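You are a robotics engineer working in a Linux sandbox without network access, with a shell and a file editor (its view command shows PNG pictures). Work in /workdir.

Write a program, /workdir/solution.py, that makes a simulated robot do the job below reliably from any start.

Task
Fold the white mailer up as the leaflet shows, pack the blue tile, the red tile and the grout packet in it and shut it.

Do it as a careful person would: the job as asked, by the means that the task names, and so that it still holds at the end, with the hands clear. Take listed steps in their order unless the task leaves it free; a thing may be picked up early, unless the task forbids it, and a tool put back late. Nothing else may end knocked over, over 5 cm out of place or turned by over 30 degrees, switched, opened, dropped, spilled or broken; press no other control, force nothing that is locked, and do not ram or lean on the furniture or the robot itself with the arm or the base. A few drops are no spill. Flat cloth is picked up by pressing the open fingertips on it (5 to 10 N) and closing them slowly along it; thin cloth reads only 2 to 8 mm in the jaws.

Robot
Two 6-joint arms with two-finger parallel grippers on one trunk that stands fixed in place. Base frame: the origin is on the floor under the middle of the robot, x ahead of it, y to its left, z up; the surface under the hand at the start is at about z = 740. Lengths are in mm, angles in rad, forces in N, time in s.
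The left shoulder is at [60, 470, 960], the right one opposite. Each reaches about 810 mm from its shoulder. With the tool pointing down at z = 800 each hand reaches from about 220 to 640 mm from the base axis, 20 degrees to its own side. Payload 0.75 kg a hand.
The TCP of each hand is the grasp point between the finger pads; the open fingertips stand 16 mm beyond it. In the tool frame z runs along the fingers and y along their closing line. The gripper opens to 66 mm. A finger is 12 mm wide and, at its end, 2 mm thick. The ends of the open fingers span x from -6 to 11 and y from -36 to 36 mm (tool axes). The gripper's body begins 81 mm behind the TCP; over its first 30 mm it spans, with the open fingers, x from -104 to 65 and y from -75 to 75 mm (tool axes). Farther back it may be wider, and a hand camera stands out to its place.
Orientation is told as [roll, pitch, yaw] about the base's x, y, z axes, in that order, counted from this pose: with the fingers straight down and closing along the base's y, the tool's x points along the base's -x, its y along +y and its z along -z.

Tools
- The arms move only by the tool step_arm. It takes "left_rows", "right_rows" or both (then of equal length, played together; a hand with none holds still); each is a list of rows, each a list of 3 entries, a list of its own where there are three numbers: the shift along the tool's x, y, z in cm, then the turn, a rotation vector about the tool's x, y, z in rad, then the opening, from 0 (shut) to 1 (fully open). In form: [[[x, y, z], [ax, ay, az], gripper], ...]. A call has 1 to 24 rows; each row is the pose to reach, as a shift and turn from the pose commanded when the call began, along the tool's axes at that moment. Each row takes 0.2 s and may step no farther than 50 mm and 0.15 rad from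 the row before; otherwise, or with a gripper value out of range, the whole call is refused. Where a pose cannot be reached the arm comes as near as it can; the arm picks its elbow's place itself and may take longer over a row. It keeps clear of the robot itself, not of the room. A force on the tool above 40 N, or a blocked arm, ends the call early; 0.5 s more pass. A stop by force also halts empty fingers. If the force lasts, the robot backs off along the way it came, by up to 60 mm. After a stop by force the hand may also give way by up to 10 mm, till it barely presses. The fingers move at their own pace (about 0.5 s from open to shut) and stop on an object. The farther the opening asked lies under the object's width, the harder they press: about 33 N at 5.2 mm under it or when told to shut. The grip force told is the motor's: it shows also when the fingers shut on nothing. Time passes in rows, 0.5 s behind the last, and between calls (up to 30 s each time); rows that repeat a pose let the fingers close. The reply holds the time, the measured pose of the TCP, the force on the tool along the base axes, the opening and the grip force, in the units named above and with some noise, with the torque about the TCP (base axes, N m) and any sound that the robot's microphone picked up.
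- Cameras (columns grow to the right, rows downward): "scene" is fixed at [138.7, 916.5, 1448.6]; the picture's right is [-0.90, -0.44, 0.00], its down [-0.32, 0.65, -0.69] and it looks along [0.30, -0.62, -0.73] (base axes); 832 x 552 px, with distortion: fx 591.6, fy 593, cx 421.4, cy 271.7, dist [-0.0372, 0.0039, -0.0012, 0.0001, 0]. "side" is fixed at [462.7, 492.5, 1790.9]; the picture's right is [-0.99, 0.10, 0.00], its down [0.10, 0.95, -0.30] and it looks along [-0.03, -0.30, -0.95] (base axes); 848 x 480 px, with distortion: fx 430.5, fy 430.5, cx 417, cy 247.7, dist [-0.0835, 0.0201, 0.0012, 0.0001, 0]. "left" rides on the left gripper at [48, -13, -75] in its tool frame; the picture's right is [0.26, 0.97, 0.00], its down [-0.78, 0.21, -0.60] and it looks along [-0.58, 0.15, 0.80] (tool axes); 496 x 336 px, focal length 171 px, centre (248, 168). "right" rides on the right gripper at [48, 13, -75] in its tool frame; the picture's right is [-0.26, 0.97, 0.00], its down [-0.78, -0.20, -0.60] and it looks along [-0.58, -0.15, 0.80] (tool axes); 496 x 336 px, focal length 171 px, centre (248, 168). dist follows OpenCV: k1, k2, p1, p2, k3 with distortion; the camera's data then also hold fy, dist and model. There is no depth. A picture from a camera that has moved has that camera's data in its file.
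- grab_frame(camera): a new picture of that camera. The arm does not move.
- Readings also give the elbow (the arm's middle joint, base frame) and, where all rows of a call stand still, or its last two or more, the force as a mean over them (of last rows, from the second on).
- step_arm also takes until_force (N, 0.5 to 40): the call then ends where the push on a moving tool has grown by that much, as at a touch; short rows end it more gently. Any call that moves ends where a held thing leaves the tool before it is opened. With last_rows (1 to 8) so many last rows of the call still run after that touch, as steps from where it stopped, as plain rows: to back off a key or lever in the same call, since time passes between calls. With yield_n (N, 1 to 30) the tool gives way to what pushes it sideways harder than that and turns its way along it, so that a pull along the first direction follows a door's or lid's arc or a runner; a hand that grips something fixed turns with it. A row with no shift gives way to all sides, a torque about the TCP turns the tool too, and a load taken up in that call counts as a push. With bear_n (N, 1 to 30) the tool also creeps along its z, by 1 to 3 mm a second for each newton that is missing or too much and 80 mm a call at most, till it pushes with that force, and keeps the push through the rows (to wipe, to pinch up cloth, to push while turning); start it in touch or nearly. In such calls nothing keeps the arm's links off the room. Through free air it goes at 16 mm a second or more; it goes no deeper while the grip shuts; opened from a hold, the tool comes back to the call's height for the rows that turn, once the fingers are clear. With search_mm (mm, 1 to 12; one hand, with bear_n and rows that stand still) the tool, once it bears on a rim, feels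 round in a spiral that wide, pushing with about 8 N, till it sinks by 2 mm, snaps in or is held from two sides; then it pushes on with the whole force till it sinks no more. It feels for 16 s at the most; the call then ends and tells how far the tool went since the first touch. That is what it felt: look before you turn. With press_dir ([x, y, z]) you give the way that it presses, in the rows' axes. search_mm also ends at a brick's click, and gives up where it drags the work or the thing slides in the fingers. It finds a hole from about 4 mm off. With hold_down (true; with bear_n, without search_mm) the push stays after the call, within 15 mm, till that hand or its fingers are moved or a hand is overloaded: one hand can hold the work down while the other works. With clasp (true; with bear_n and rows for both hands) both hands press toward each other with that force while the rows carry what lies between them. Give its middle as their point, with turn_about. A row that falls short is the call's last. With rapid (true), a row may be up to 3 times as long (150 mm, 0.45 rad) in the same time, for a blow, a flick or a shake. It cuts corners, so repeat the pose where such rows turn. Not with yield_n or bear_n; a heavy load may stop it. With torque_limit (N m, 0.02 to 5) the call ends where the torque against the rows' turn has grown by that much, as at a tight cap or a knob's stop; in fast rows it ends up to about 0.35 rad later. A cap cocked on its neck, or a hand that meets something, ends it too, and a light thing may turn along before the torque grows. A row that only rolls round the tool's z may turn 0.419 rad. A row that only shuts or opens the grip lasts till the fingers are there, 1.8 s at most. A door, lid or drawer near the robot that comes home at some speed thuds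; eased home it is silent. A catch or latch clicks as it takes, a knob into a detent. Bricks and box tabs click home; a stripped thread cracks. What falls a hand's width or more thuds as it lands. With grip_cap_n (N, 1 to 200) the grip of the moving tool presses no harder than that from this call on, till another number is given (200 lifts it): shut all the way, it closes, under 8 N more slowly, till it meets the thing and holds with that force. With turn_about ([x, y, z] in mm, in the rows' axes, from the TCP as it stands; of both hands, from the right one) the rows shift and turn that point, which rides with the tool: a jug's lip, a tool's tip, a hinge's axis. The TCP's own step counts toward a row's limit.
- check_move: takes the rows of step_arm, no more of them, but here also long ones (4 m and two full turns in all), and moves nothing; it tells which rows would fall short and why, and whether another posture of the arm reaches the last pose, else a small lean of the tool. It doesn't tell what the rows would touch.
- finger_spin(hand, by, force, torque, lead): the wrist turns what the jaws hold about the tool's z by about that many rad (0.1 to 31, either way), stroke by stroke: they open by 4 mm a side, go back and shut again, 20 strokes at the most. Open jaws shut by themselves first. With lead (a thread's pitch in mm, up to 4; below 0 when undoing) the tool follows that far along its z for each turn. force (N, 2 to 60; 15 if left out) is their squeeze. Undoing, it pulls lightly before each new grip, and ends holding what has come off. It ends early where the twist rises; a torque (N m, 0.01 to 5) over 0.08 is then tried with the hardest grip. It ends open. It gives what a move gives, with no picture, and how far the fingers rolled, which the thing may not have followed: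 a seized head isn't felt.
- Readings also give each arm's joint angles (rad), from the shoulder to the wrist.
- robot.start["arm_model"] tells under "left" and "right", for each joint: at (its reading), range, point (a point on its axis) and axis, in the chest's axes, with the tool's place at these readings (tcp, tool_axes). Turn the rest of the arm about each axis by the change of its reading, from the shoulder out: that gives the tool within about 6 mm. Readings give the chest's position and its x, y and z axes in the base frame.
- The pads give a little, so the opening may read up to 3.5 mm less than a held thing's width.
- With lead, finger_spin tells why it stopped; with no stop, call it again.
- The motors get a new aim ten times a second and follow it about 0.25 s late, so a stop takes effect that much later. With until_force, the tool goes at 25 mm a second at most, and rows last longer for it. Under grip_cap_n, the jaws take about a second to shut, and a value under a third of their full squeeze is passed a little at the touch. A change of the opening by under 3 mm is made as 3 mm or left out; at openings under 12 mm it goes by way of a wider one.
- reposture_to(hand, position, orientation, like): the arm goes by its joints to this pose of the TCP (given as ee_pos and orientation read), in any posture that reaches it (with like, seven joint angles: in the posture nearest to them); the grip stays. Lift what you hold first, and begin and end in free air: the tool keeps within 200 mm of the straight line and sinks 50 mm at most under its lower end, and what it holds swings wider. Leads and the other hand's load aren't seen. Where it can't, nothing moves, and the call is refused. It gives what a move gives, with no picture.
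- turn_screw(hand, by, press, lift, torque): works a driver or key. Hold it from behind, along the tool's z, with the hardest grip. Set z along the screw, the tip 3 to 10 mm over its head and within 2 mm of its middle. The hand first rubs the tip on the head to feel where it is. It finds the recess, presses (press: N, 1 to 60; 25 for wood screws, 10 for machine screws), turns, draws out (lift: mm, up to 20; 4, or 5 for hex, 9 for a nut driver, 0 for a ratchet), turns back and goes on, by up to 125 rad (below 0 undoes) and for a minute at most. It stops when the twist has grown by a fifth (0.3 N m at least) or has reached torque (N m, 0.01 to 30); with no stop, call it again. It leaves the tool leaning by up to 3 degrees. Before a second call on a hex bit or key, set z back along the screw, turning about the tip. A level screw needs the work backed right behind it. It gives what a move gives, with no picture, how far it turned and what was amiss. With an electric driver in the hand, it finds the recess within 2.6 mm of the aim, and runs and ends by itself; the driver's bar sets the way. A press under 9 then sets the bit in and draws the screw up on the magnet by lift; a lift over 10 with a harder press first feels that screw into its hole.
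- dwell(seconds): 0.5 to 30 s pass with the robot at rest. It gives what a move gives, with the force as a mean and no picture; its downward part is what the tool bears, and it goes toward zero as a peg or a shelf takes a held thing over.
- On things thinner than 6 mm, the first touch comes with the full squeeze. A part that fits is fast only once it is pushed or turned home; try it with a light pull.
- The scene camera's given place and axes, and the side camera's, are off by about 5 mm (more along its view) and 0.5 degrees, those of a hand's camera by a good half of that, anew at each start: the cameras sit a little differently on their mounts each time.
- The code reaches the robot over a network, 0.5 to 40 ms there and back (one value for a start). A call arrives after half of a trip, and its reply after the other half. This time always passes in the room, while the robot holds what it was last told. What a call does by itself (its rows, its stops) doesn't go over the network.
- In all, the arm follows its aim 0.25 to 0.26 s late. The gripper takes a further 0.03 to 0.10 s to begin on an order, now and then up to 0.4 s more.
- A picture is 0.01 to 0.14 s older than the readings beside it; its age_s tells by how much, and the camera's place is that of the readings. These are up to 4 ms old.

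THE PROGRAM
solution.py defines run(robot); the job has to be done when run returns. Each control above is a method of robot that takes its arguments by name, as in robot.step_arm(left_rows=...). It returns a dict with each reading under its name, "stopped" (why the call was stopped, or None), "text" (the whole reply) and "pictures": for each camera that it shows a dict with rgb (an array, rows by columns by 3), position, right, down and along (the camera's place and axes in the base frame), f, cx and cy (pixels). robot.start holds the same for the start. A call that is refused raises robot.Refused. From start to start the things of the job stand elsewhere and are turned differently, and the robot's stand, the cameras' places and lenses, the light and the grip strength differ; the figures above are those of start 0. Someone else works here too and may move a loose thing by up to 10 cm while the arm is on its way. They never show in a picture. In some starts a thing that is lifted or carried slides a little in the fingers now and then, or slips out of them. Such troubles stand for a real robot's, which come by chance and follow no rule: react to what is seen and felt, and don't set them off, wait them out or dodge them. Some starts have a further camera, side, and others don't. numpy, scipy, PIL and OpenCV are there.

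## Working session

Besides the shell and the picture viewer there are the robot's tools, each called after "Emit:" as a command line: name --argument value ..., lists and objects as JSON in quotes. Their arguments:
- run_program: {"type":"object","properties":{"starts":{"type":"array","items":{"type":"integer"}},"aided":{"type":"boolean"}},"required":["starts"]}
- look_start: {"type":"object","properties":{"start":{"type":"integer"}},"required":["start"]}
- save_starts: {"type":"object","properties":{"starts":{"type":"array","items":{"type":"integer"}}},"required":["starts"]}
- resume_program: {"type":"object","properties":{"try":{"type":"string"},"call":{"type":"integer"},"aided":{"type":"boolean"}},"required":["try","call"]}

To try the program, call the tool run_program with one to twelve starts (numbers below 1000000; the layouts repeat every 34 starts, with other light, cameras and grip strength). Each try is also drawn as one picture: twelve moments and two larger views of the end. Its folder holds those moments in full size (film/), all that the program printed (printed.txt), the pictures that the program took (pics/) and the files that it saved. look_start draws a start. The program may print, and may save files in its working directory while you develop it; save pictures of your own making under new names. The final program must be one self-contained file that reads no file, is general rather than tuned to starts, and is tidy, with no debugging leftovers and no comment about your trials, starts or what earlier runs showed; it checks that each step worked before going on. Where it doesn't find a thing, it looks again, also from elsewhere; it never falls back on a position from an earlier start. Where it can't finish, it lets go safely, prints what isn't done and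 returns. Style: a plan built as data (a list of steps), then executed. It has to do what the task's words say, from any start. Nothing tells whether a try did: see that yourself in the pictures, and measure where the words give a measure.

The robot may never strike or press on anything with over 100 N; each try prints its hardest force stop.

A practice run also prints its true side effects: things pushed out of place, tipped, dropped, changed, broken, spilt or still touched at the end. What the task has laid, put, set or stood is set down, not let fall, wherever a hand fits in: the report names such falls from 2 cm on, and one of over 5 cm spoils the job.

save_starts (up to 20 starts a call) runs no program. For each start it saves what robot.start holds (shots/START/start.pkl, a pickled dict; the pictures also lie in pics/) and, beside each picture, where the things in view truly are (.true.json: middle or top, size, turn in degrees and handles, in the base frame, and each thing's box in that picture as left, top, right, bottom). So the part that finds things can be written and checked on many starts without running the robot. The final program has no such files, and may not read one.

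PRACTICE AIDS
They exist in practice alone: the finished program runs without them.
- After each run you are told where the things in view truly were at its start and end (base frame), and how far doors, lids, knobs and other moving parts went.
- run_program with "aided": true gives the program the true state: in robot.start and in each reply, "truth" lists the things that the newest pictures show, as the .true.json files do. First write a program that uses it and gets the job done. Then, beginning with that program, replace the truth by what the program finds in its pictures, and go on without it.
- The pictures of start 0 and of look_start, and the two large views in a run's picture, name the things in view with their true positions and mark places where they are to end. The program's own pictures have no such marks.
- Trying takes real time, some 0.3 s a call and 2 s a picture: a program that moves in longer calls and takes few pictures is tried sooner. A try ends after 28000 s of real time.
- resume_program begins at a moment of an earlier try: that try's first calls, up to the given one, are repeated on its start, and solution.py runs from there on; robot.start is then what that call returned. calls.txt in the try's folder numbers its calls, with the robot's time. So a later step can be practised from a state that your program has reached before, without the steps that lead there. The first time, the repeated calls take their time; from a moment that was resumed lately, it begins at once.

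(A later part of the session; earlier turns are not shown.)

View /workdir/view/ends.png

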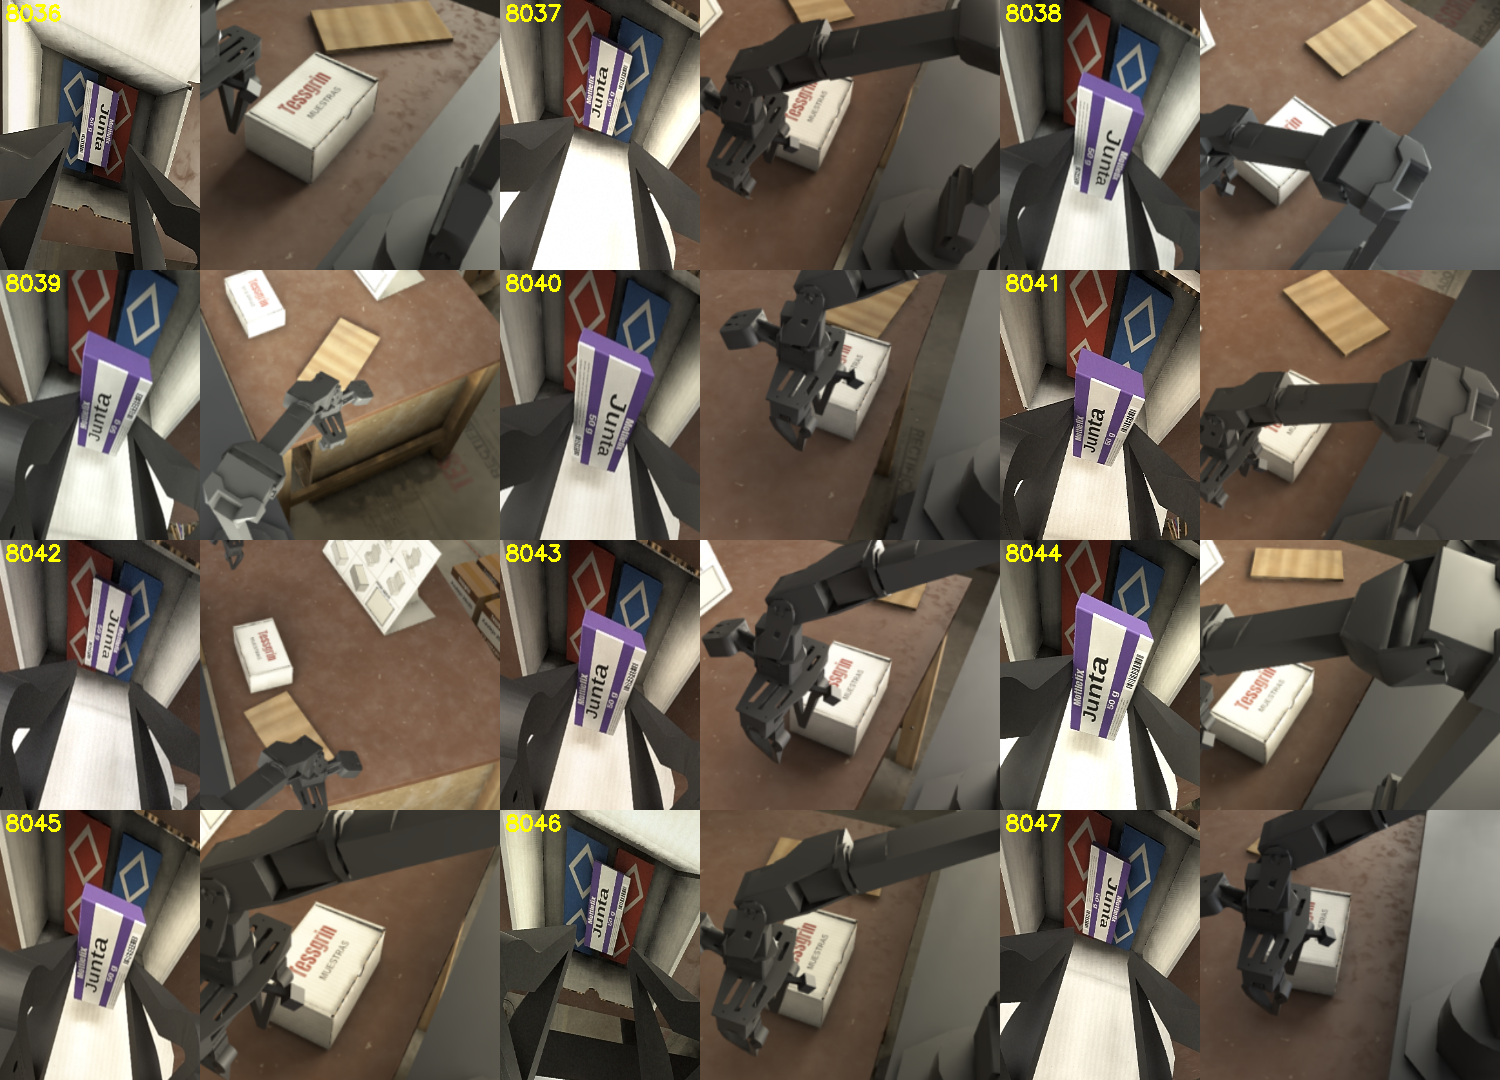

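```bash
cd /workdir; cmp solution.py dev/solution_107.py && echo same; wc -l solution.py
```

```text
same
2659 solution.py
```

Emit:
run_program --starts '[8060,8061,8062,8063,8064,8065,8066,8067,8068,8069,8070,8071]'

```text
start 8060: the program ran to its end; ended at 967 s after 581 calls; force stops 0; side effects: none; picture: runs/108_start8060/film.png
truly, at the start (base frame, mm): white mailer middle [321.0, 255.0, 741.0], turned -92.0 degrees; blue tile middle [444.0, -240.0, 757.0], turned -2.0 degrees; white mailer inside top [325.0, 255.0, 742.0], turned -92.0 degrees; red tile middle [449.0, -155.0, 757.0], turned -2.0 degrees; grout packet middle [454.0, -70.0, 758.0], turned -7.0 degrees; white mailer back wall middle [416.0, 252.0, 741.0], turned to -0.0 degrees (shut 90.0, open 0.0); white mailer right back ear middle [410.0, 131.0, 741.0], turned to 0.0 degrees (shut 90.0, open 0.0); white mailer right outer wall middle [317.0, 125.0, 741.0], turned to 0.0 degrees (shut 90.0, open 0.0); white mailer right wall top middle [315.0, 89.0, 741.0], turned to 0.0 degrees (shut 90.0, open 0.0); white mailer right lid wing middle [507.0, 135.0, 741.0], turned to 0.0 degrees (shut 90.0, open 0.0); white mailer lid middle [510.0, 249.0, 741.0], turned to 0.0 degrees (shut 90.0, open 0.0); sample board middle [449.0, -155.0, 744.0], turned -4.0 degrees; white mailer right inner wall middle [314.0, 53.0, 741.0], turned to 0.0 degrees (shut 90.0, open 0.0); white mailer front wall middle [226.0, 258.0, 741.0], turned to 0.0 degrees (shut 90.0, open 0.0); white mailer right front ear middle [223.0, 138.0, 741.0], turned to -0.0 degrees (shut 90.0, open 0.0); white mailer left back ear middle [419.0, 372.0, 741.0], turned to 0.0 degrees (shut 90.0, open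 0.0)
truly, at the end (base frame, mm): white mailer left wall top middle [362.0, 360.0, 809.0], turned to 88.7 degrees (shut 90.0, open 0.0); white mailer left outer wall middle [362.0, 362.0, 775.0], turned to 89.6 degrees (shut 90.0, open 0.0); white mailer left lid wing middle [362.0, 354.0, 781.0], turned to 88.6 degrees (shut 90.0, open 0.0); white mailer left inner wall middle [362.0, 357.0, 776.0], turned to 91.2 degrees (shut 90.0, open 0.0); white mailer lid middle [362.0, 266.0, 807.0], turned to 90.8 degrees (shut 90.0, open 0.0); sample board middle [449.0, -155.0, 744.0], turned -4.0 degrees; white mailer front wall middle [301.0, 266.0, 775.0], turned to 89.2 degrees (shut 90.0, open 0.0); white mailer tuck flap middle [303.0, 266.0, 774.0], turned to 88.8 degrees (shut 90.0, open 0.0); white mailer back wall middle [422.0, 266.0, 775.0], turned to 91.1 degrees (shut 90.0, open 0.0); white mailer right wall top middle [362.0, 172.0, 809.0], turned to 87.8 degrees (shut 90.0, open 0.0); white mailer right lid wing middle [361.0, 178.0, 781.0], turned to 89.2 degrees (shut 90.0, open 0.0); white mailer right inner wall middle [362.0, 175.0, 776.0], turned to 91.6 degrees (shut 90.0, open 0.0); white mailer right outer wall middle [362.0, 170.0, 775.0], turned to 89.6 degrees (shut 90.0, open 0.0)
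truly, parts that move: white mailer back wall turns from 90 (shut) to 0 (open) degrees: -0 at the start, -0.2 to 91.2 on the way, 91.1 at the end; white mailer right back ear turns from 90 (shut) to 0 (open) degrees: 0 at the start, 0 to 146 on the way, 89.5 at the end; white mailer right outer wall turns from 90 (shut) to 0 (open) degrees: 0 at the start, -3.1 to 90.3 on the way, 89.6 at the end; white mailer right wall top turns from 90 (shut) to 0 (open) degrees: 0 at the start, -0.3 to 100.7 on the way, 87.8 at the end; white mailer right lid wing turns from 90 (shut) to 0 (open) degrees: 0 at the start, 0 to 93.3 on the way, 89.2 at the end; white mailer lid turns from 90 (shut) to 0 (open) degrees: 0 at the start, -76.8 to 90.9 on the way, 90.8 at the end; white mailer right inner wall turns from 90 (shut) to 0 (open) degrees: 0 at the start, 0 to 105.5 on the way, 91.6 at the end; white mailer front wall turns from 90 (shut) to 0 (open) degrees: 0 at the start, -0.7 to 91.7 on the way, 89.2 at the end
Could not roll in the left side: out of reach

start 8061: the program ran to its end; ended at 893 s after 537 calls; force stops 0; side effects: none; picture: runs/108_start8061/film.png
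truly, at the start (base frame, mm): white mailer middle [293.0, 215.0, 741.0], turned -119.0 degrees; blue tile middle [532.0, -102.0, 757.0], turned 156.0 degrees; white mailer inside top [297.0, 213.0, 742.0], turned -119.0 degrees; red tile middle [494.0, -178.0, 757.0], turned 156.0 degrees; grout packet middle [456.0, -255.0, 758.0], turned 151.0 degrees; white mailer right lid wing middle [406.0, 24.0, 741.0], turned to 0.0 degrees (shut 90.0, open 0.0); sample board middle [494.0, -178.0, 744.0], turned 154.0 degrees; white mailer right back ear middle [318.0, 64.0, 741.0], turned to 0.0 degrees (shut 90.0, open 0.0); white mailer back wall middle [377.0, 169.0, 741.0], turned to -0.0 degrees (shut 90.0, open 0.0); white mailer right inner wall middle [197.0, 37.0, 741.0], turned to 0.0 degrees (shut 90.0, open 0.0); white mailer right wall top middle [214.0, 69.0, 741.0], turned to 0.0 degrees (shut 90.0, open 0.0); white mailer right outer wall middle [231.0, 101.0, 741.0], turned to 0.0 degrees (shut 90.0, open 0.0); white mailer front wall middle [210.0, 260.0, 741.0], turned to 0.0 degrees (shut 90.0, open 0.0); white mailer lid middle [459.0, 125.0, 741.0], turned to 0.0 degrees (shut 90.0, open 0.0); white mailer left back ear middle [433.0, 276.0, 741.0], turned to 0.0 degrees (shut 90.0, open 0.0); white mailer right front ear middle [154.0, 154.0, 741.0], turned to -0.0 degrees (shut 90.0, open 0.0)
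truly, at the end (base frame, mm): white mailer left wall top middle [364.0, 360.0, 809.0], turned to 89.7 degrees (shut 90.0, open 0.0); white mailer left inner wall middle [364.0, 358.0, 776.0], turned to 90.4 degrees (shut 90.0, open 0.0); white mailer lid middle [362.0, 267.0, 807.0], turned to 90.8 degrees (shut 90.0, open 0.0); sample board middle [494.0, -178.0, 744.0], turned 154.0 degrees; white mailer front wall middle [301.0, 268.0, 775.0], turned to 89.2 degrees (shut 90.0, open 0.0); white mailer tuck flap middle [303.0, 268.0, 774.0], turned to 88.8 degrees (shut 90.0, open 0.0); white mailer back wall middle [423.0, 265.0, 775.0], turned to 91.1 degrees (shut 90.0, open 0.0); white mailer right wall top middle [361.0, 173.0, 809.0], turned to 89.0 degrees (shut 90.0, open 0.0); white mailer right lid wing middle [360.0, 179.0, 781.0], turned to 88.7 degrees (shut 90.0, open 0.0); white mailer right outer wall middle [361.0, 171.0, 775.0], turned to 89.6 degrees (shut 90.0, open 0.0)
truly, parts that move: white mailer right lid wing turns from 90 (shut) to 0 (open) degrees: 0 at the start, 0 to 93 on the way, 88.7 at the end; white mailer right back ear turns from 90 (shut) to 0 (open) degrees: 0 at the start, 0 to 144.4 on the way, 89.5 at the end; white mailer back wall turns from 90 (shut) to 0 (open) degrees: -0 at the start, -0.1 to 91.1 on the way, 91.1 at the end; white mailer right inner wall turns from 90 (shut) to 0 (open) degrees: 0 at the start, 0 to 106.5 on the way, 90.9 at the end; white mailer right wall top turns from 90 (shut) to 0 (open) degrees: 0 at the start, -0.3 to 100.8 on the way, 89 at the end; white mailer right outer wall turns from 90 (shut) to 0 (open) degrees: 0 at the start, -2.4 to 90.3 on the way, 89.6 at the end; white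 mailer front wall turns from 90 (shut) to 0 (open) degrees: 0 at the start, -0.1 to 91.7 on the way, 89.2 at the end; white mailer lid turns from 90 (shut) to 0 (open) degrees: 0 at the start, -74.4 to 90.9 on the way, 90.8 at the end

start 8062: the program ran to its end; ended at 910 s after 542 calls; force stops 0; side effects: none; picture: runs/108_start8062/film.png
truly, at the start (base frame, mm): white mailer middle [347.0, 235.0, 741.0], turned -98.0 degrees; blue tile middle [442.0, -256.0, 757.0], turned 15.0 degrees; white mailer inside top [351.0, 235.0, 742.0], turned -98.0 degrees; red tile middle [423.0, -173.0, 757.0], turned 15.0 degrees; grout packet middle [404.0, -91.0, 758.0], turned 10.0 degrees; white mailer back wall middle [441.0, 221.0, 741.0], turned to -0.0 degrees (shut 90.0, open 0.0); white mailer right outer wall middle [328.0, 107.0, 741.0], turned to 0.0 degrees (shut 90.0, open 0.0); white mailer right back ear middle [422.0, 102.0, 741.0], turned to 0.0 degrees (shut 90.0, open 0.0); white mailer right wall top middle [322.0, 71.0, 741.0], turned to 0.0 degrees (shut 90.0, open 0.0); white mailer front wall middle [253.0, 249.0, 741.0], turned to 0.0 degrees (shut 90.0, open 0.0); white mailer right front ear middle [237.0, 130.0, 741.0], turned to -0.0 degrees (shut 90.0, open 0.0); white mailer right inner wall middle [317.0, 35.0, 741.0], turned to 0.0 degrees (shut 90.0, open 0.0); white mailer lid middle [534.0, 207.0, 741.0], turned to 0.0 degrees (shut 90.0, open 0.0); white mailer right lid wing middle [518.0, 95.0, 741.0], turned to 0.0 degrees (shut 90.0, open 0.0); white mailer left back ear middle [457.0, 341.0, 741.0], turned to 0.0 degrees (shut 90.0, open 0.0); white mailer left outer wall middle [366.0, 364.0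, 741.0], turned to -0.0 degrees (shut 90.0, open 0.0)
truly, at the end (base frame, mm): white mailer left wall top middle [358.0, 361.0, 809.0], turned to 88.2 degrees (shut 90.0, open 0.0); white mailer left outer wall middle [358.0, 364.0, 775.0], turned to 89.6 degrees (shut 90.0, open 0.0); white mailer left lid wing middle [358.0, 356.0, 781.0], turned to 88.4 degrees (shut 90.0, open 0.0); white mailer left inner wall middle [358.0, 359.0, 776.0], turned to 91.9 degrees (shut 90.0, open 0.0); sample board middle [423.0, -173.0, 744.0], turned 13.0 degrees; white mailer lid middle [357.0, 268.0, 807.0], turned to 90.8 degrees (shut 90.0, open 0.0); white mailer front wall middle [296.0, 269.0, 775.0], turned to 89.2 degrees (shut 90.0, open 0.0); white mailer tuck flap middle [298.0, 269.0, 774.0], turned to 88.8 degrees (shut 90.0, open 0.0); white mailer back wall middle [417.0, 267.0, 775.0], turned to 91.1 degrees (shut 90.0, open 0.0); white mailer right wall top middle [356.0, 174.0, 809.0], turned to 87.8 degrees (shut 90.0, open 0.0); white mailer right inner wall middle [356.0, 176.0, 776.0], turned to 92.3 degrees (shut 90.0, open 0.0)
truly, parts that move: white mailer back wall turns from 90 (shut) to 0 (open) degrees: -0 at the start, -0.1 to 91.1 on the way, 91.1 at the end; white mailer right outer wall turns from 90 (shut) to 0 (open) degrees: 0 at the start, -2.2 to 90.3 on the way, 89.6 at the end; white mailer right back ear turns from 90 (shut) to 0 (open) degrees: 0 at the start, 0 to 144.7 on the way, 89.5 at the end; white mailer right wall top turns from 90 (shut) to 0 (open) degrees: 0 at the start, -0.2 to 102.8 on the way, 87.8 at the end; white mailer front wall turns from 90 (shut) to 0 (open) degrees: 0 at the start, -0.4 to 91.7 on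 the way, 89.2 at the end; white mailer right front ear turns from 90 (shut) to 0 (open) degrees: -0 at the start, -0 to 144.5 on the way, 89.6 at the end; white mailer right inner wall turns from 90 (shut) to 0 (open) degrees: 0 at the start, 0 to 104.7 on the way, 92.3 at the end; white mailer lid turns from 90 (shut) to 0 (open) degrees: 0 at the start, -77.1 to 90.9 on the way, 90.8 at the end

start 8063: the program ran to its end; ended at 863 s after 512 calls; force stops 0; side effects: none; picture: runs/108_start8063/film.png
truly, at the start (base frame, mm): white mailer middle [388.0, 224.0, 741.0], turned -92.0 degrees; blue tile middle [483.0, -228.0, 757.0], turned -29.0 degrees; white mailer inside top [392.0, 223.0, 742.0], turned -92.0 degrees; red tile middle [528.0, -156.0, 757.0], turned -29.0 degrees; grout packet middle [572.0, -83.0, 758.0], turned -34.0 degrees; white mailer right inner wall middle [380.0, 22.0, 741.0], turned to 0.0 degrees (shut 90.0, open 0.0); white mailer right wall top middle [381.0, 57.0, 741.0], turned to 0.0 degrees (shut 90.0, open 0.0); white mailer right front ear middle [290.0, 106.0, 741.0], turned to -0.0 degrees (shut 90.0, open 0.0); white mailer right outer wall middle [383.0, 94.0, 741.0], turned to 0.0 degrees (shut 90.0, open 0.0); sample board middle [528.0, -156.0, 744.0], turned -31.0 degrees; white mailer front wall middle [293.0, 227.0, 741.0], turned to 0.0 degrees (shut 90.0, open 0.0); white mailer right back ear middle [476.0, 100.0, 741.0], turned to 0.0 degrees (shut 90.0, open 0.0); white mailer left front ear middle [299.0, 348.0, 741.0], turned to -0.0 degrees (shut 90.0, open 0.0); white mailer right lid wing middle [573.0, 103.0, 741.0], turned to 0.0 degrees (shut 90.0, open 0.0); white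 mailer back wall middle [483.0, 220.0, 741.0], turned to -0.0 degrees (shut 90.0, open 0.0); white mailer left outer wall middle [392.0, 354.0, 741.0], turned to -0.0 degrees (shut 90.0, open 0.0)
truly, at the end (base frame, mm): white mailer left wall top middle [360.0, 357.0, 809.0], turned to 89.0 degrees (shut 90.0, open 0.0); white mailer left outer wall middle [360.0, 360.0, 775.0], turned to 89.6 degrees (shut 90.0, open 0.0); white mailer left lid wing middle [359.0, 351.0, 781.0], turned to 89.2 degrees (shut 90.0, open 0.0); white mailer left inner wall middle [360.0, 354.0, 776.0], turned to 90.4 degrees (shut 90.0, open 0.0); white mailer lid middle [360.0, 263.0, 807.0], turned to 90.8 degrees (shut 90.0, open 0.0); white mailer front wall middle [299.0, 263.0, 775.0], turned to 89.2 degrees (shut 90.0, open 0.0); white mailer tuck flap middle [301.0, 263.0, 774.0], turned to 88.8 degrees (shut 90.0, open 0.0); white mailer back wall middle [421.0, 264.0, 775.0], turned to 91.1 degrees (shut 90.0, open 0.0); sample board middle [527.0, -157.0, 744.0], turned -32.0 degrees; white mailer right wall top middle [361.0, 170.0, 809.0], turned to 87.6 degrees (shut 90.0, open 0.0); white mailer right inner wall middle [361.0, 173.0, 776.0], turned to 91.8 degrees (shut 90.0, open 0.0); white mailer right outer wall middle [361.0, 167.0, 775.0], turned to 89.6 degrees (shut 90.0, open 0.0)
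truly, parts that move: white mailer right inner wall turns from 90 (shut) to 0 (open) degrees: 0 at the start, 0 to 99.6 on the way, 91.8 at the end; white mailer right wall top turns from 90 (shut) to 0 (open) degrees: 0 at the start, -0.3 to 103.3 on the way, 87.6 at the end; white mailer right front ear turns from 90 (shut) to 0 (open) degrees: -0 at the start, -0 to 144.7 on the way, 89.5 at the end; white mailer right outer wall turns from 90 (shut) to 0 (open) degrees: 0 at the start, -1.4 to 90.3 on the way, 89.6 at the end; white mailer front wall turns from 90 (shut) to 0 (open) degrees: 0 at the start, 0 to 91.7 on the way, 89.2 at the end; white mailer right back ear turns from 90 (shut) to 0 (open) degrees: 0 at the start, 0 to 146.4 on the way, 89.6 at the end; white mailer left front ear turns from 90 (shut) to 0 (open) degrees: -0 at the start, -0 to 144.6 on the way, 89.6 at the end; white mailer right lid wing turns from 90 (shut) to 0 (open) degrees: 0 at the start, 0 to 94.5 on the way, 89.2 at the end

start 8064: the program ran to its end; ended at 899 s after 530 calls; force stops 0; side effects: none; picture: runs/108_start8064/film.png
truly, at the start (base frame, mm): white mailer middle [353.0, 398.0, 741.0], turned -99.0 degrees; blue tile middle [483.0, -64.0, 757.0], turned -35.0 degrees; white mailer inside top [356.0, 398.0, 742.0], turned -99.0 degrees; red tile middle [534.0, 4.0, 757.0], turned -35.0 degrees; grout packet middle [584.0, 72.0, 758.0], turned -40.0 degrees; white mailer back wall middle [446.0, 383.0, 741.0], turned to -0.0 degrees (shut 90.0, open 0.0); white mailer left back ear middle [465.0, 502.0, 741.0], turned to 0.0 degrees (shut 90.0, open 0.0); white mailer left outer wall middle [374.0, 526.0, 741.0], turned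 to -0.0 degrees (shut 90.0, open 0.0); white mailer lid middle [539.0, 367.0, 741.0], turned to 0.0 degrees (shut 90.0, open 0.0); white mailer left wall top middle [380.0, 562.0, 741.0], turned to 0.0 degrees (shut 90.0, open 0.0); white mailer left lid wing middle [559.0, 479.0, 741.0], turned to 0.0 degrees (shut 90.0, open 0.0); white mailer front wall middle [259.0, 414.0, 741.0], turned to 0.0 degrees (shut 90.0, open 0.0); white mailer right back ear middle [425.0, 264.0, 741.0], turned to 0.0 degrees (shut 90.0, open 0.0); white mailer right outer wall middle [331.0, 270.0, 741.0], turned to 0.0 degrees (shut 90.0, open 0.0); white mailer left front ear middle [280.0, 533.0, 741.0], turned to -0.0 degrees (shut 90.0, open 0.0); white mailer left inner wall middle [386.0, 598.0, 741.0], turned to 0.0 degrees (shut 90.0, open 0.0)
truly, at the end (base frame, mm): white mailer left wall top middle [360.0, 361.0, 809.0], turned to 88.3 degrees (shut 90.0, open 0.0); white mailer left outer wall middle [360.0, 363.0, 775.0], turned to 89.6 degrees (shut 90.0, open 0.0); white mailer left lid wing middle [360.0, 356.0, 781.0], turned to 88.4 degrees (shut 90.0, open 0.0); white mailer left inner wall middle [360.0, 359.0, 776.0], turned to 91.9 degrees (shut 90.0, open 0.0); white mailer lid middle [358.0, 267.0, 807.0], turned to 90.8 degrees (shut 90.0, open 0.0); white mailer front wall middle [297.0, 268.0, 775.0], turned to 89.2 degrees (shut 90.0, open 0.0); white mailer tuck flap middle [299.0, 268.0, 774.0], turned to 88.8 degrees (shut 90.0, open 0.0); white mailer back wall middle [419.0, 266.0, 775.0], turned to 91.1 degrees (shut 90.0, open 0.0); white mailer right wall top middle [357.0, 174.0, 809.0], turned to 89.0 degrees (shut 90.0, open 0.0); white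 mailer right lid wing middle [356.0, 179.0, 781.0], turned to 88.6 degrees (shut 90.0, open 0.0); white mailer right outer wall middle [357.0, 171.0, 775.0], turned to 89.6 degrees (shut 90.0, open 0.0); sample board middle [562.0, -18.0, 744.0], turned -37.0 degrees
truly, parts that move: white mailer back wall turns from 90 (shut) to 0 (open) degrees: -0 at the start, -0.1 to 91.7 on the way, 91.1 at the end; white mailer left back ear turns from 90 (shut) to 0 (open) degrees: 0 at the start, 0 to 143.3 on the way, 89.5 at the end; white mailer left outer wall turns from 90 (shut) to 0 (open) degrees: -0 at the start, -0 to 109.3 on the way, 89.6 at the end; white mailer lid turns from 90 (shut) to 0 (open) degrees: 0 at the start, -83.5 to 90.9 on the way, 90.8 at the end; white mailer left wall top turns from 90 (shut) to 0 (open) degrees: 0 at the start, -0.8 to 102.7 on the way, 88.3 at the end; white mailer left lid wing turns from 90 (shut) to 0 (open) degrees: 0 at the start, 0 to 93 on the way, 88.4 at the end; white mailer front wall turns from 90 (shut) to 0 (open) degrees: 0 at the start, -0.8 to 91.7 on the way, 89.2 at the end; white mailer right back ear turns from 90 (shut) to 0 (open) degrees: 0 at the start, 0 to 143.3 on the way, 89.5 at the end

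start 8065: the program ran to its end; ended at 869 s after 539 calls; force stops 0; side effects: none; picture: runs/108_start8065/film.png
truly, at the start (base frame, mm): white mailer middle [353.0, 249.0, 741.0], turned -73.0 degrees; blue tile middle [385.0, -144.0, 757.0], turned -102.0 degrees; white mailer inside top [357.0, 250.0, 742.0], turned -73.0 degrees; red tile middle [467.0, -164.0, 757.0], turned -102.0 degrees; grout packet middle [550.0, -185.0, 758.0], turned -107.0 degrees; sample board middle [467.0, -164.0, 744.0], turned -104.0 degrees; white mailer right inner wall middle [413.0, 56.0, 741.0], turned to 0.0 degrees (shut 90.0, open 0.0); white mailer right wall top middle [402.0, 90.0, 741.0], turned to 0.0 degrees (shut 90.0, open 0.0); white mailer front wall middle [263.0, 221.0, 741.0], turned to 0.0 degrees (shut 90.0, open 0.0); white mailer right front ear middle [299.0, 106.0, 741.0], turned to -0.0 degrees (shut 90.0, open 0.0); white mailer right outer wall middle [391.0, 124.0, 741.0], turned to 0.0 degrees (shut 90.0, open 0.0); white mailer back wall middle [444.0, 277.0, 741.0], turned to -0.0 degrees (shut 90.0, open 0.0); white mailer right back ear middle [478.0, 161.0, 741.0], turned to 0.0 degrees (shut 90.0, open 0.0); white mailer left front ear middle [228.0, 336.0, 741.0], turned to -0.0 degrees (shut 90.0, open 0.0); white mailer left outer wall middle [315.0, 373.0, 741.0], turned to -0.0 degrees (shut 90.0, open 0.0); white mailer left wall top middle [304.0, 408.0, 741.0], turned to 0.0 degrees (shut 90.0, open 0.0)
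truly, at the end (base frame, mm): white mailer left wall top middle [368.0, 361.0, 809.0], turned to 88.2 degrees (shut 90.0, open 0.0); white mailer left lid wing middle [367.0, 356.0, 781.0], turned to 88.4 degrees (shut 90.0, open 0.0); white mailer left inner wall middle [368.0, 359.0, 776.0], turned to 92.0 degrees (shut 90.0, open 0.0); white mailer lid middle [366.0, 268.0, 807.0], turned to 90.8 degrees (shut 90.0, open 0.0); sample board middle [467.0, -164.0, 744.0], turned -104.0 degrees; white mailer front wall middle [305.0, 268.0, 775.0], turned to 89.2 degrees (shut 90.0, open 0.0); white mailer tuck flap middle [307.0, 268.0, 774.0], turned to 88.8 degrees (shut 90.0, open 0.0); white mailer back wall middle [427.0, 267.0, 775.0], turned to 91.1 degrees (shut 90.0, open 0.0); white mailer right wall top middle [365.0, 174.0, 809.0], turned to 88.5 degrees (shut 90.0, open 0.0); white mailer right lid wing middle [365.0, 179.0, 781.0], turned to 88.5 degrees (shut 90.0, open 0.0); white mailer right inner wall middle [365.0, 176.0, 776.0], turned to 91.5 degrees (shut 90.0, open 0.0); white mailer right outer wall middle [365.0, 171.0, 775.0], turned to 89.6 degrees (shut 90.0, open 0.0)
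truly, parts that move: white mailer right inner wall turns from 90 (shut) to 0 (open) degrees: 0 at the start, 0 to 104.5 on the way, 91.5 at the end; white mailer right wall top turns from 90 (shut) to 0 (open) degrees: 0 at the start, -0.3 to 100.1 on the way, 88.5 at the end; white mailer front wall turns from 90 (shut) to 0 (open) degrees: 0 at the start, 0 to 91.7 on the way, 89.2 at the end; white mailer right front ear turns from 90 (shut) to 0 (open) degrees: -0 at the start, -0 to 145.3 on the way, 89.5 at the end; white mailer right outer wall turns from 90 (shut) to 0 (open) degrees: 0 at the start, -2.8 to 90.3 on the way, 89.6 at the end; white mailer back wall turns from 90 (shut) to 0 (open) degrees: -0 at the start, -0.1 to 91.1 on the way, 91.1 at the end; white mailer right back ear turns from 90 (shut) to 0 (open) degrees: 0 at the start, 0 to 142.5 on the way, 89.5 at the end; white mailer left front ear turns from 90 (shut) to 0 (open) degrees: -0 at the start, -0 to 145.1 on the way, 89.6 at the end

start 8066: the program ran to its end; ended at 935 s after 570 calls; force stops 0; side effects: none; picture: runs/108_start8066/film.png
truly, at the start (base frame, mm): white mailer middle [386.0, 381.0, 741.0], turned -102.0 degrees; blue tile middle [535.0, 88.0, 757.0], turned 175.0 degrees; white mailer inside top [390.0, 380.0, 742.0], turned -102.0 degrees; red tile middle [524.0, 4.0, 757.0], turned 175.0 degrees; grout packet middle [514.0, -80.0, 758.0], turned 170.0 degrees; white mailer front wall middle [293.0, 400.0, 741.0], turned to 0.0 degrees (shut 90.0, open 0.0); white mailer left front ear middle [318.0, 518.0, 741.0], turned to -0.0 degrees (shut 90.0, open 0.0); white mailer left outer wall middle [412.0, 509.0, 741.0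], turned to -0.0 degrees (shut 90.0, open 0.0); white mailer right front ear middle [270.0, 282.0, 741.0], turned to -0.0 degrees (shut 90.0, open 0.0); white mailer right outer wall middle [360.0, 254.0, 741.0], turned to 0.0 degrees (shut 90.0, open 0.0); white mailer back wall middle [479.0, 362.0, 741.0], turned to -0.0 degrees (shut 90.0, open 0.0); white mailer left wall top middle [419.0, 544.0, 741.0], turned to 0.0 degrees (shut 90.0, open 0.0); white mailer left back ear middle [502.0, 481.0, 741.0], turned to 0.0 degrees (shut 90.0, open 0.0); white mailer right wall top middle [352.0, 218.0, 741.0], turned to 0.0 degrees (shut 90.0, open 0.0); white mailer left inner wall middle [426.0, 579.0, 741.0], turned to 0.0 degrees (shut 90.0, open 0.0); white mailer right back ear middle [453.0, 244.0, 741.0], turned to 0.0 degrees (shut 90.0, open 0.0)
truly, at the end (base frame, mm): white mailer left wall top middle [358.0, 357.0, 809.0], turned to 87.6 degrees (shut 90.0, open 0.0); white mailer left outer wall middle [357.0, 360.0, 775.0], turned to 89.6 degrees (shut 90.0, open 0.0); white mailer left lid wing middle [357.0, 352.0, 781.0], turned to 88.4 degrees (shut 90.0, open 0.0); white mailer left inner wall middle [358.0, 355.0, 776.0], turned to 92.5 degrees (shut 90.0, open 0.0); white mailer lid middle [360.0, 264.0, 807.0], turned to 90.8 degrees (shut 90.0, open 0.0); white mailer front wall middle [299.0, 262.0, 775.0], turned to 89.2 degrees (shut 90.0, open 0.0); white mailer tuck flap middle [301.0, 262.0, 774.0], turned to 88.8 degrees (shut 90.0, open 0.0); white mailer back wall middle [420.0, 265.0, 775.0], turned to 91.1 degrees (shut 90.0, open 0.0); white mailer right wall top middle [363.0, 170.0, 809.0], turned to 88.2 degrees (shut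 90.0, open 0.0); white mailer right lid wing middle [362.0, 176.0, 781.0], turned to 89.2 degrees (shut 90.0, open 0.0); white mailer right outer wall middle [363.0, 168.0, 775.0], turned to 89.6 degrees (shut 90.0, open 0.0); sample board middle [521.0, -30.0, 744.0], turned 173.0 degrees
truly, parts that move: white mailer front wall turns from 90 (shut) to 0 (open) degrees: 0 at the start, -0.6 to 91.7 on the way, 89.2 at the end; white mailer left front ear turns from 90 (shut) to 0 (open) degrees: -0 at the start, -0 to 144.8 on the way, 89.6 at the end; white mailer left outer wall turns from 90 (shut) to 0 (open) degrees: -0 at the start, -0 to 110.5 on the way, 89.6 at the end; white mailer right front ear turns from 90 (shut) to 0 (open) degrees: -0 at the start, -0 to 144.6 on the way, 89.5 at the end; white mailer right outer wall turns from 90 (shut) to 0 (open) degrees: 0 at the start, -1.6 to 90.3 on the way, 89.6 at the end; white mailer back wall turns from 90 (shut) to 0 (open) degrees: -0 at the start, -0.1 to 91.1 on the way, 91.1 at the end; white mailer left wall top turns from 90 (shut) to 0 (open) degrees: 0 at the start, -0.2 to 103.2 on the way, 87.6 at the end; white mailer left back ear turns from 90 (shut) to 0 (open) degrees: 0 at the start, 0 to 143.8 on the way, 89.5 at the end
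Could not pack the blue tile: stopped in row 4 (left hand): the held thing left the tool; the commanded pose is now the measured one

start 8067: the program ran to its end; ended at 889 s after 525 calls; force stops 0; side effects: none; picture: runs/108_start8067/film.png
truly, at the start (base frame, mm): white mailer middle [407.0, 283.0, 741.0], turned -77.0 degrees; blue tile middle [534.0, -186.0, 757.0], turned 71.0 degrees; white mailer inside top [411.0, 284.0, 742.0], turned -77.0 degrees; red tile middle [454.0, -156.0, 757.0], turned 71.0 degrees; grout packet middle [375.0, -126.0, 758.0], turned 66.0 degrees; sample board middle [454.0, -156.0, 744.0], turned 69.0 degrees; white mailer right inner wall middle [451.0, 86.0, 741.0], turned to 0.0 degrees (shut 90.0, open 0.0); white mailer right front ear middle [342.0, 145.0, 741.0], turned to -0.0 degrees (shut 90.0, open 0.0); white mailer right wall top middle [443.0, 121.0, 741.0], turned to 0.0 degrees (shut 90.0, open 0.0); white mailer back wall middle [499.0, 304.0, 741.0], turned to -0.0 degrees (shut 90.0, open 0.0); white mailer front wall middle [314.0, 263.0, 741.0], turned to 0.0 degrees (shut 90.0, open 0.0); white mailer left outer wall middle [378.0, 410.0, 741.0], turned to -0.0 degrees (shut 90.0, open 0.0); white mailer right outer wall middle [435.0, 156.0, 741.0], turned to 0.0 degrees (shut 90.0, open 0.0); white mailer left back ear middle [471.0, 422.0, 741.0], turned to 0.0 degrees (shut 90.0, open 0.0); white mailer left front ear middle [289.0, 381.0, 741.0], turned to -0.0 degrees (shut 90.0, open 0.0); white mailer left wall top middle [370.0, 446.0, 741.0], turned to 0.0 degrees (shut 90.0, open 0.0)
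truly, at the end (base frame, mm): white mailer left wall top middle [360.0, 358.0, 809.0], turned to 88.0 degrees (shut 90.0, open 0.0); white mailer left outer wall middle [360.0, 360.0, 775.0], turned to 89.6 degrees (shut 90.0, open 0.0); white mailer left lid wing middle [360.0, 353.0, 781.0], turned to 88.4 degrees (shut 90.0, open 0.0); white mailer left inner wall middle [360.0, 356.0, 776.0], turned to 92.1 degrees (shut 90.0, open 0.0); sample board middle [454.0, -156.0, 744.0], turned 69.0 degrees; white mailer lid middle [361.0, 264.0, 807.0], turned to 90.8 degrees (shut 90.0, open 0.0); white mailer front wall middle [300.0, 263.0, 775.0], turned to 89.2 degrees (shut 90.0, open 0.0); white mailer tuck flap middle [302.0, 263.0, 774.0], turned to 88.8 degrees (shut 90.0, open 0.0); white mailer back wall middle [422.0, 265.0, 775.0], turned to 91.1 degrees (shut 90.0, open 0.0); white mailer right wall top middle [363.0, 171.0, 809.0], turned to 88.2 degrees (shut 90.0, open 0.0); white mailer right inner wall middle [363.0, 173.0, 776.0], turned to 91.2 degrees (shut 90.0, open 0.0)
truly, parts that move: white mailer right inner wall turns from 90 (shut) to 0 (open) degrees: 0 at the start, 0 to 100.3 on the way, 91.2 at the end; white mailer right front ear turns from 90 (shut) to 0 (open) degrees: -0 at the start, -0 to 144.6 on the way, 89.5 at the end; white mailer right wall top turns from 90 (shut) to 0 (open) degrees: 0 at the start, -0.3 to 102.4 on the way, 88.2 at the end; white mailer back wall turns from 90 (shut) to 0 (open) degrees: -0 at the start, -0.3 to 91.7 on the way, 91.1 at the end; white mailer front wall turns from 90 (shut) to 0 (open) degrees: 0 at the start, -0.4 to 91.7 on the way, 89.2 at the end; white mailer left outer wall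 turns from 90 (shut) to 0 (open) degrees: -0 at the start, -0 to 103.2 on the way, 89.6 at the end; white mailer right outer wall turns from 90 (shut) to 0 (open) degrees: 0 at the start, -1.6 to 90.3 on the way, 89.6 at the end; white mailer left back ear turns from 90 (shut) to 0 (open) degrees: 0 at the start, 0 to 143.6 on the way, 89.6 at the end

start 8068: the program ran to its end; ended at 855 s after 521 calls; force stops 0; side effects: none; picture: runs/108_start8068/film.png
truly, at the start (base frame, mm): white mailer middle [378.0, 314.0, 741.0], turned -69.0 degrees; blue tile middle [502.0, -40.0, 757.0], turned 83.0 degrees; white mailer inside top [381.0, 315.0, 742.0], turned -69.0 degrees; red tile middle [418.0, -27.0, 757.0], turned 83.0 degrees; grout packet middle [335.0, -13.0, 758.0], turned 78.0 degrees; sample board middle [418.0, -27.0, 744.0], turned 81.0 degrees; white mailer back wall middle [466.0, 348.0, 741.0], turned to -0.0 degrees (shut 90.0, open 0.0); white mailer left back ear middle [421.0, 460.0, 741.0], turned to 0.0 degrees (shut 90.0, open 0.0); white mailer lid middle [554.0, 382.0, 741.0], turned to 0.0 degrees (shut 90.0, open 0.0); white mailer right inner wall middle [451.0, 125.0, 741.0], turned to 0.0 degrees (shut 90.0, open 0.0); white mailer left outer wall middle [331.0, 435.0, 741.0], turned to -0.0 degrees (shut 90.0, open 0.0); white mailer left lid wing middle [514.0, 488.0, 741.0], turned to 0.0 degrees (shut 90.0, open 0.0); white mailer right front ear middle [334.0, 167.0, 741.0], turned to -0.0 degrees (shut 90.0, open 0.0); white mailer left wall top middle [317.0, 469.0, 741.0], turned to 0.0 degrees (shut 90.0, open 0.0); white mailer right wall top middle [438.0, 159.0, 741.0], turned to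 0.0 degrees (shut 90.0, open 0.0); white mailer right back ear middle [508.0, 235.0, 741.0], turned to 0.0 degrees (shut 90.0, open 0.0)
truly, at the end (base frame, mm): white mailer left wall top middle [356.0, 363.0, 809.0], turned to 88.8 degrees (shut 90.0, open 0.0); white mailer left outer wall middle [356.0, 365.0, 775.0], turned to 89.6 degrees (shut 90.0, open 0.0); white mailer left lid wing middle [356.0, 357.0, 781.0], turned to 88.4 degrees (shut 90.0, open 0.0); white mailer left inner wall middle [356.0, 360.0, 776.0], turned to 91.3 degrees (shut 90.0, open 0.0); white mailer lid middle [359.0, 269.0, 807.0], turned to 90.8 degrees (shut 90.0, open 0.0); white mailer front wall middle [298.0, 267.0, 775.0], turned to 89.2 degrees (shut 90.0, open 0.0); white mailer tuck flap middle [300.0, 267.0, 774.0], turned to 88.8 degrees (shut 90.0, open 0.0); white mailer back wall middle [420.0, 271.0, 775.0], turned to 91.1 degrees (shut 90.0, open 0.0); sample board middle [413.0, -64.0, 744.0], turned 81.0 degrees; white mailer right wall top middle [363.0, 176.0, 809.0], turned to 88.3 degrees (shut 90.0, open 0.0); white mailer right inner wall middle [363.0, 178.0, 776.0], turned to 91.7 degrees (shut 90.0, open 0.0)
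truly, parts that move: white mailer back wall turns from 90 (shut) to 0 (open) degrees: -0 at the start, -0 to 91.2 on the way, 91.1 at the end; white mailer left back ear turns from 90 (shut) to 0 (open) degrees: 0 at the start, 0 to 144.3 on the way, 89.6 at the end; white mailer lid turns from 90 (shut) to 0 (open) degrees: 0 at the start, -77.1 to 90.9 on the way, 90.8 at the end; white mailer right inner wall turns from 90 (shut) to 0 (open) degrees: 0 at the start, 0 to 104 on the way, 91.7 at the end; white mailer left outer wall turns from 90 (shut) to 0 (open) degrees: -0 at the start, -0 to 108.9 on the way, 89.6 at the end; white mailer left lid wing turns from 90 (shut) to 0 (open) degrees: 0 at the start, 0 to 92.2 on the way, 88.4 at the end; white mailer right front ear turns from 90 (shut) to 0 (open) degrees: -0 at the start, -0 to 145.1 on the way, 89.5 at the end; white mailer left wall top turns from 90 (shut) to 0 (open) degrees: 0 at the start, -1.1 to 103.4 on the way, 88.8 at the end

start 8069: the program ran to its end; ended at 825 s after 508 calls; force stops 0; side effects: none; picture: runs/108_start8069/film.png
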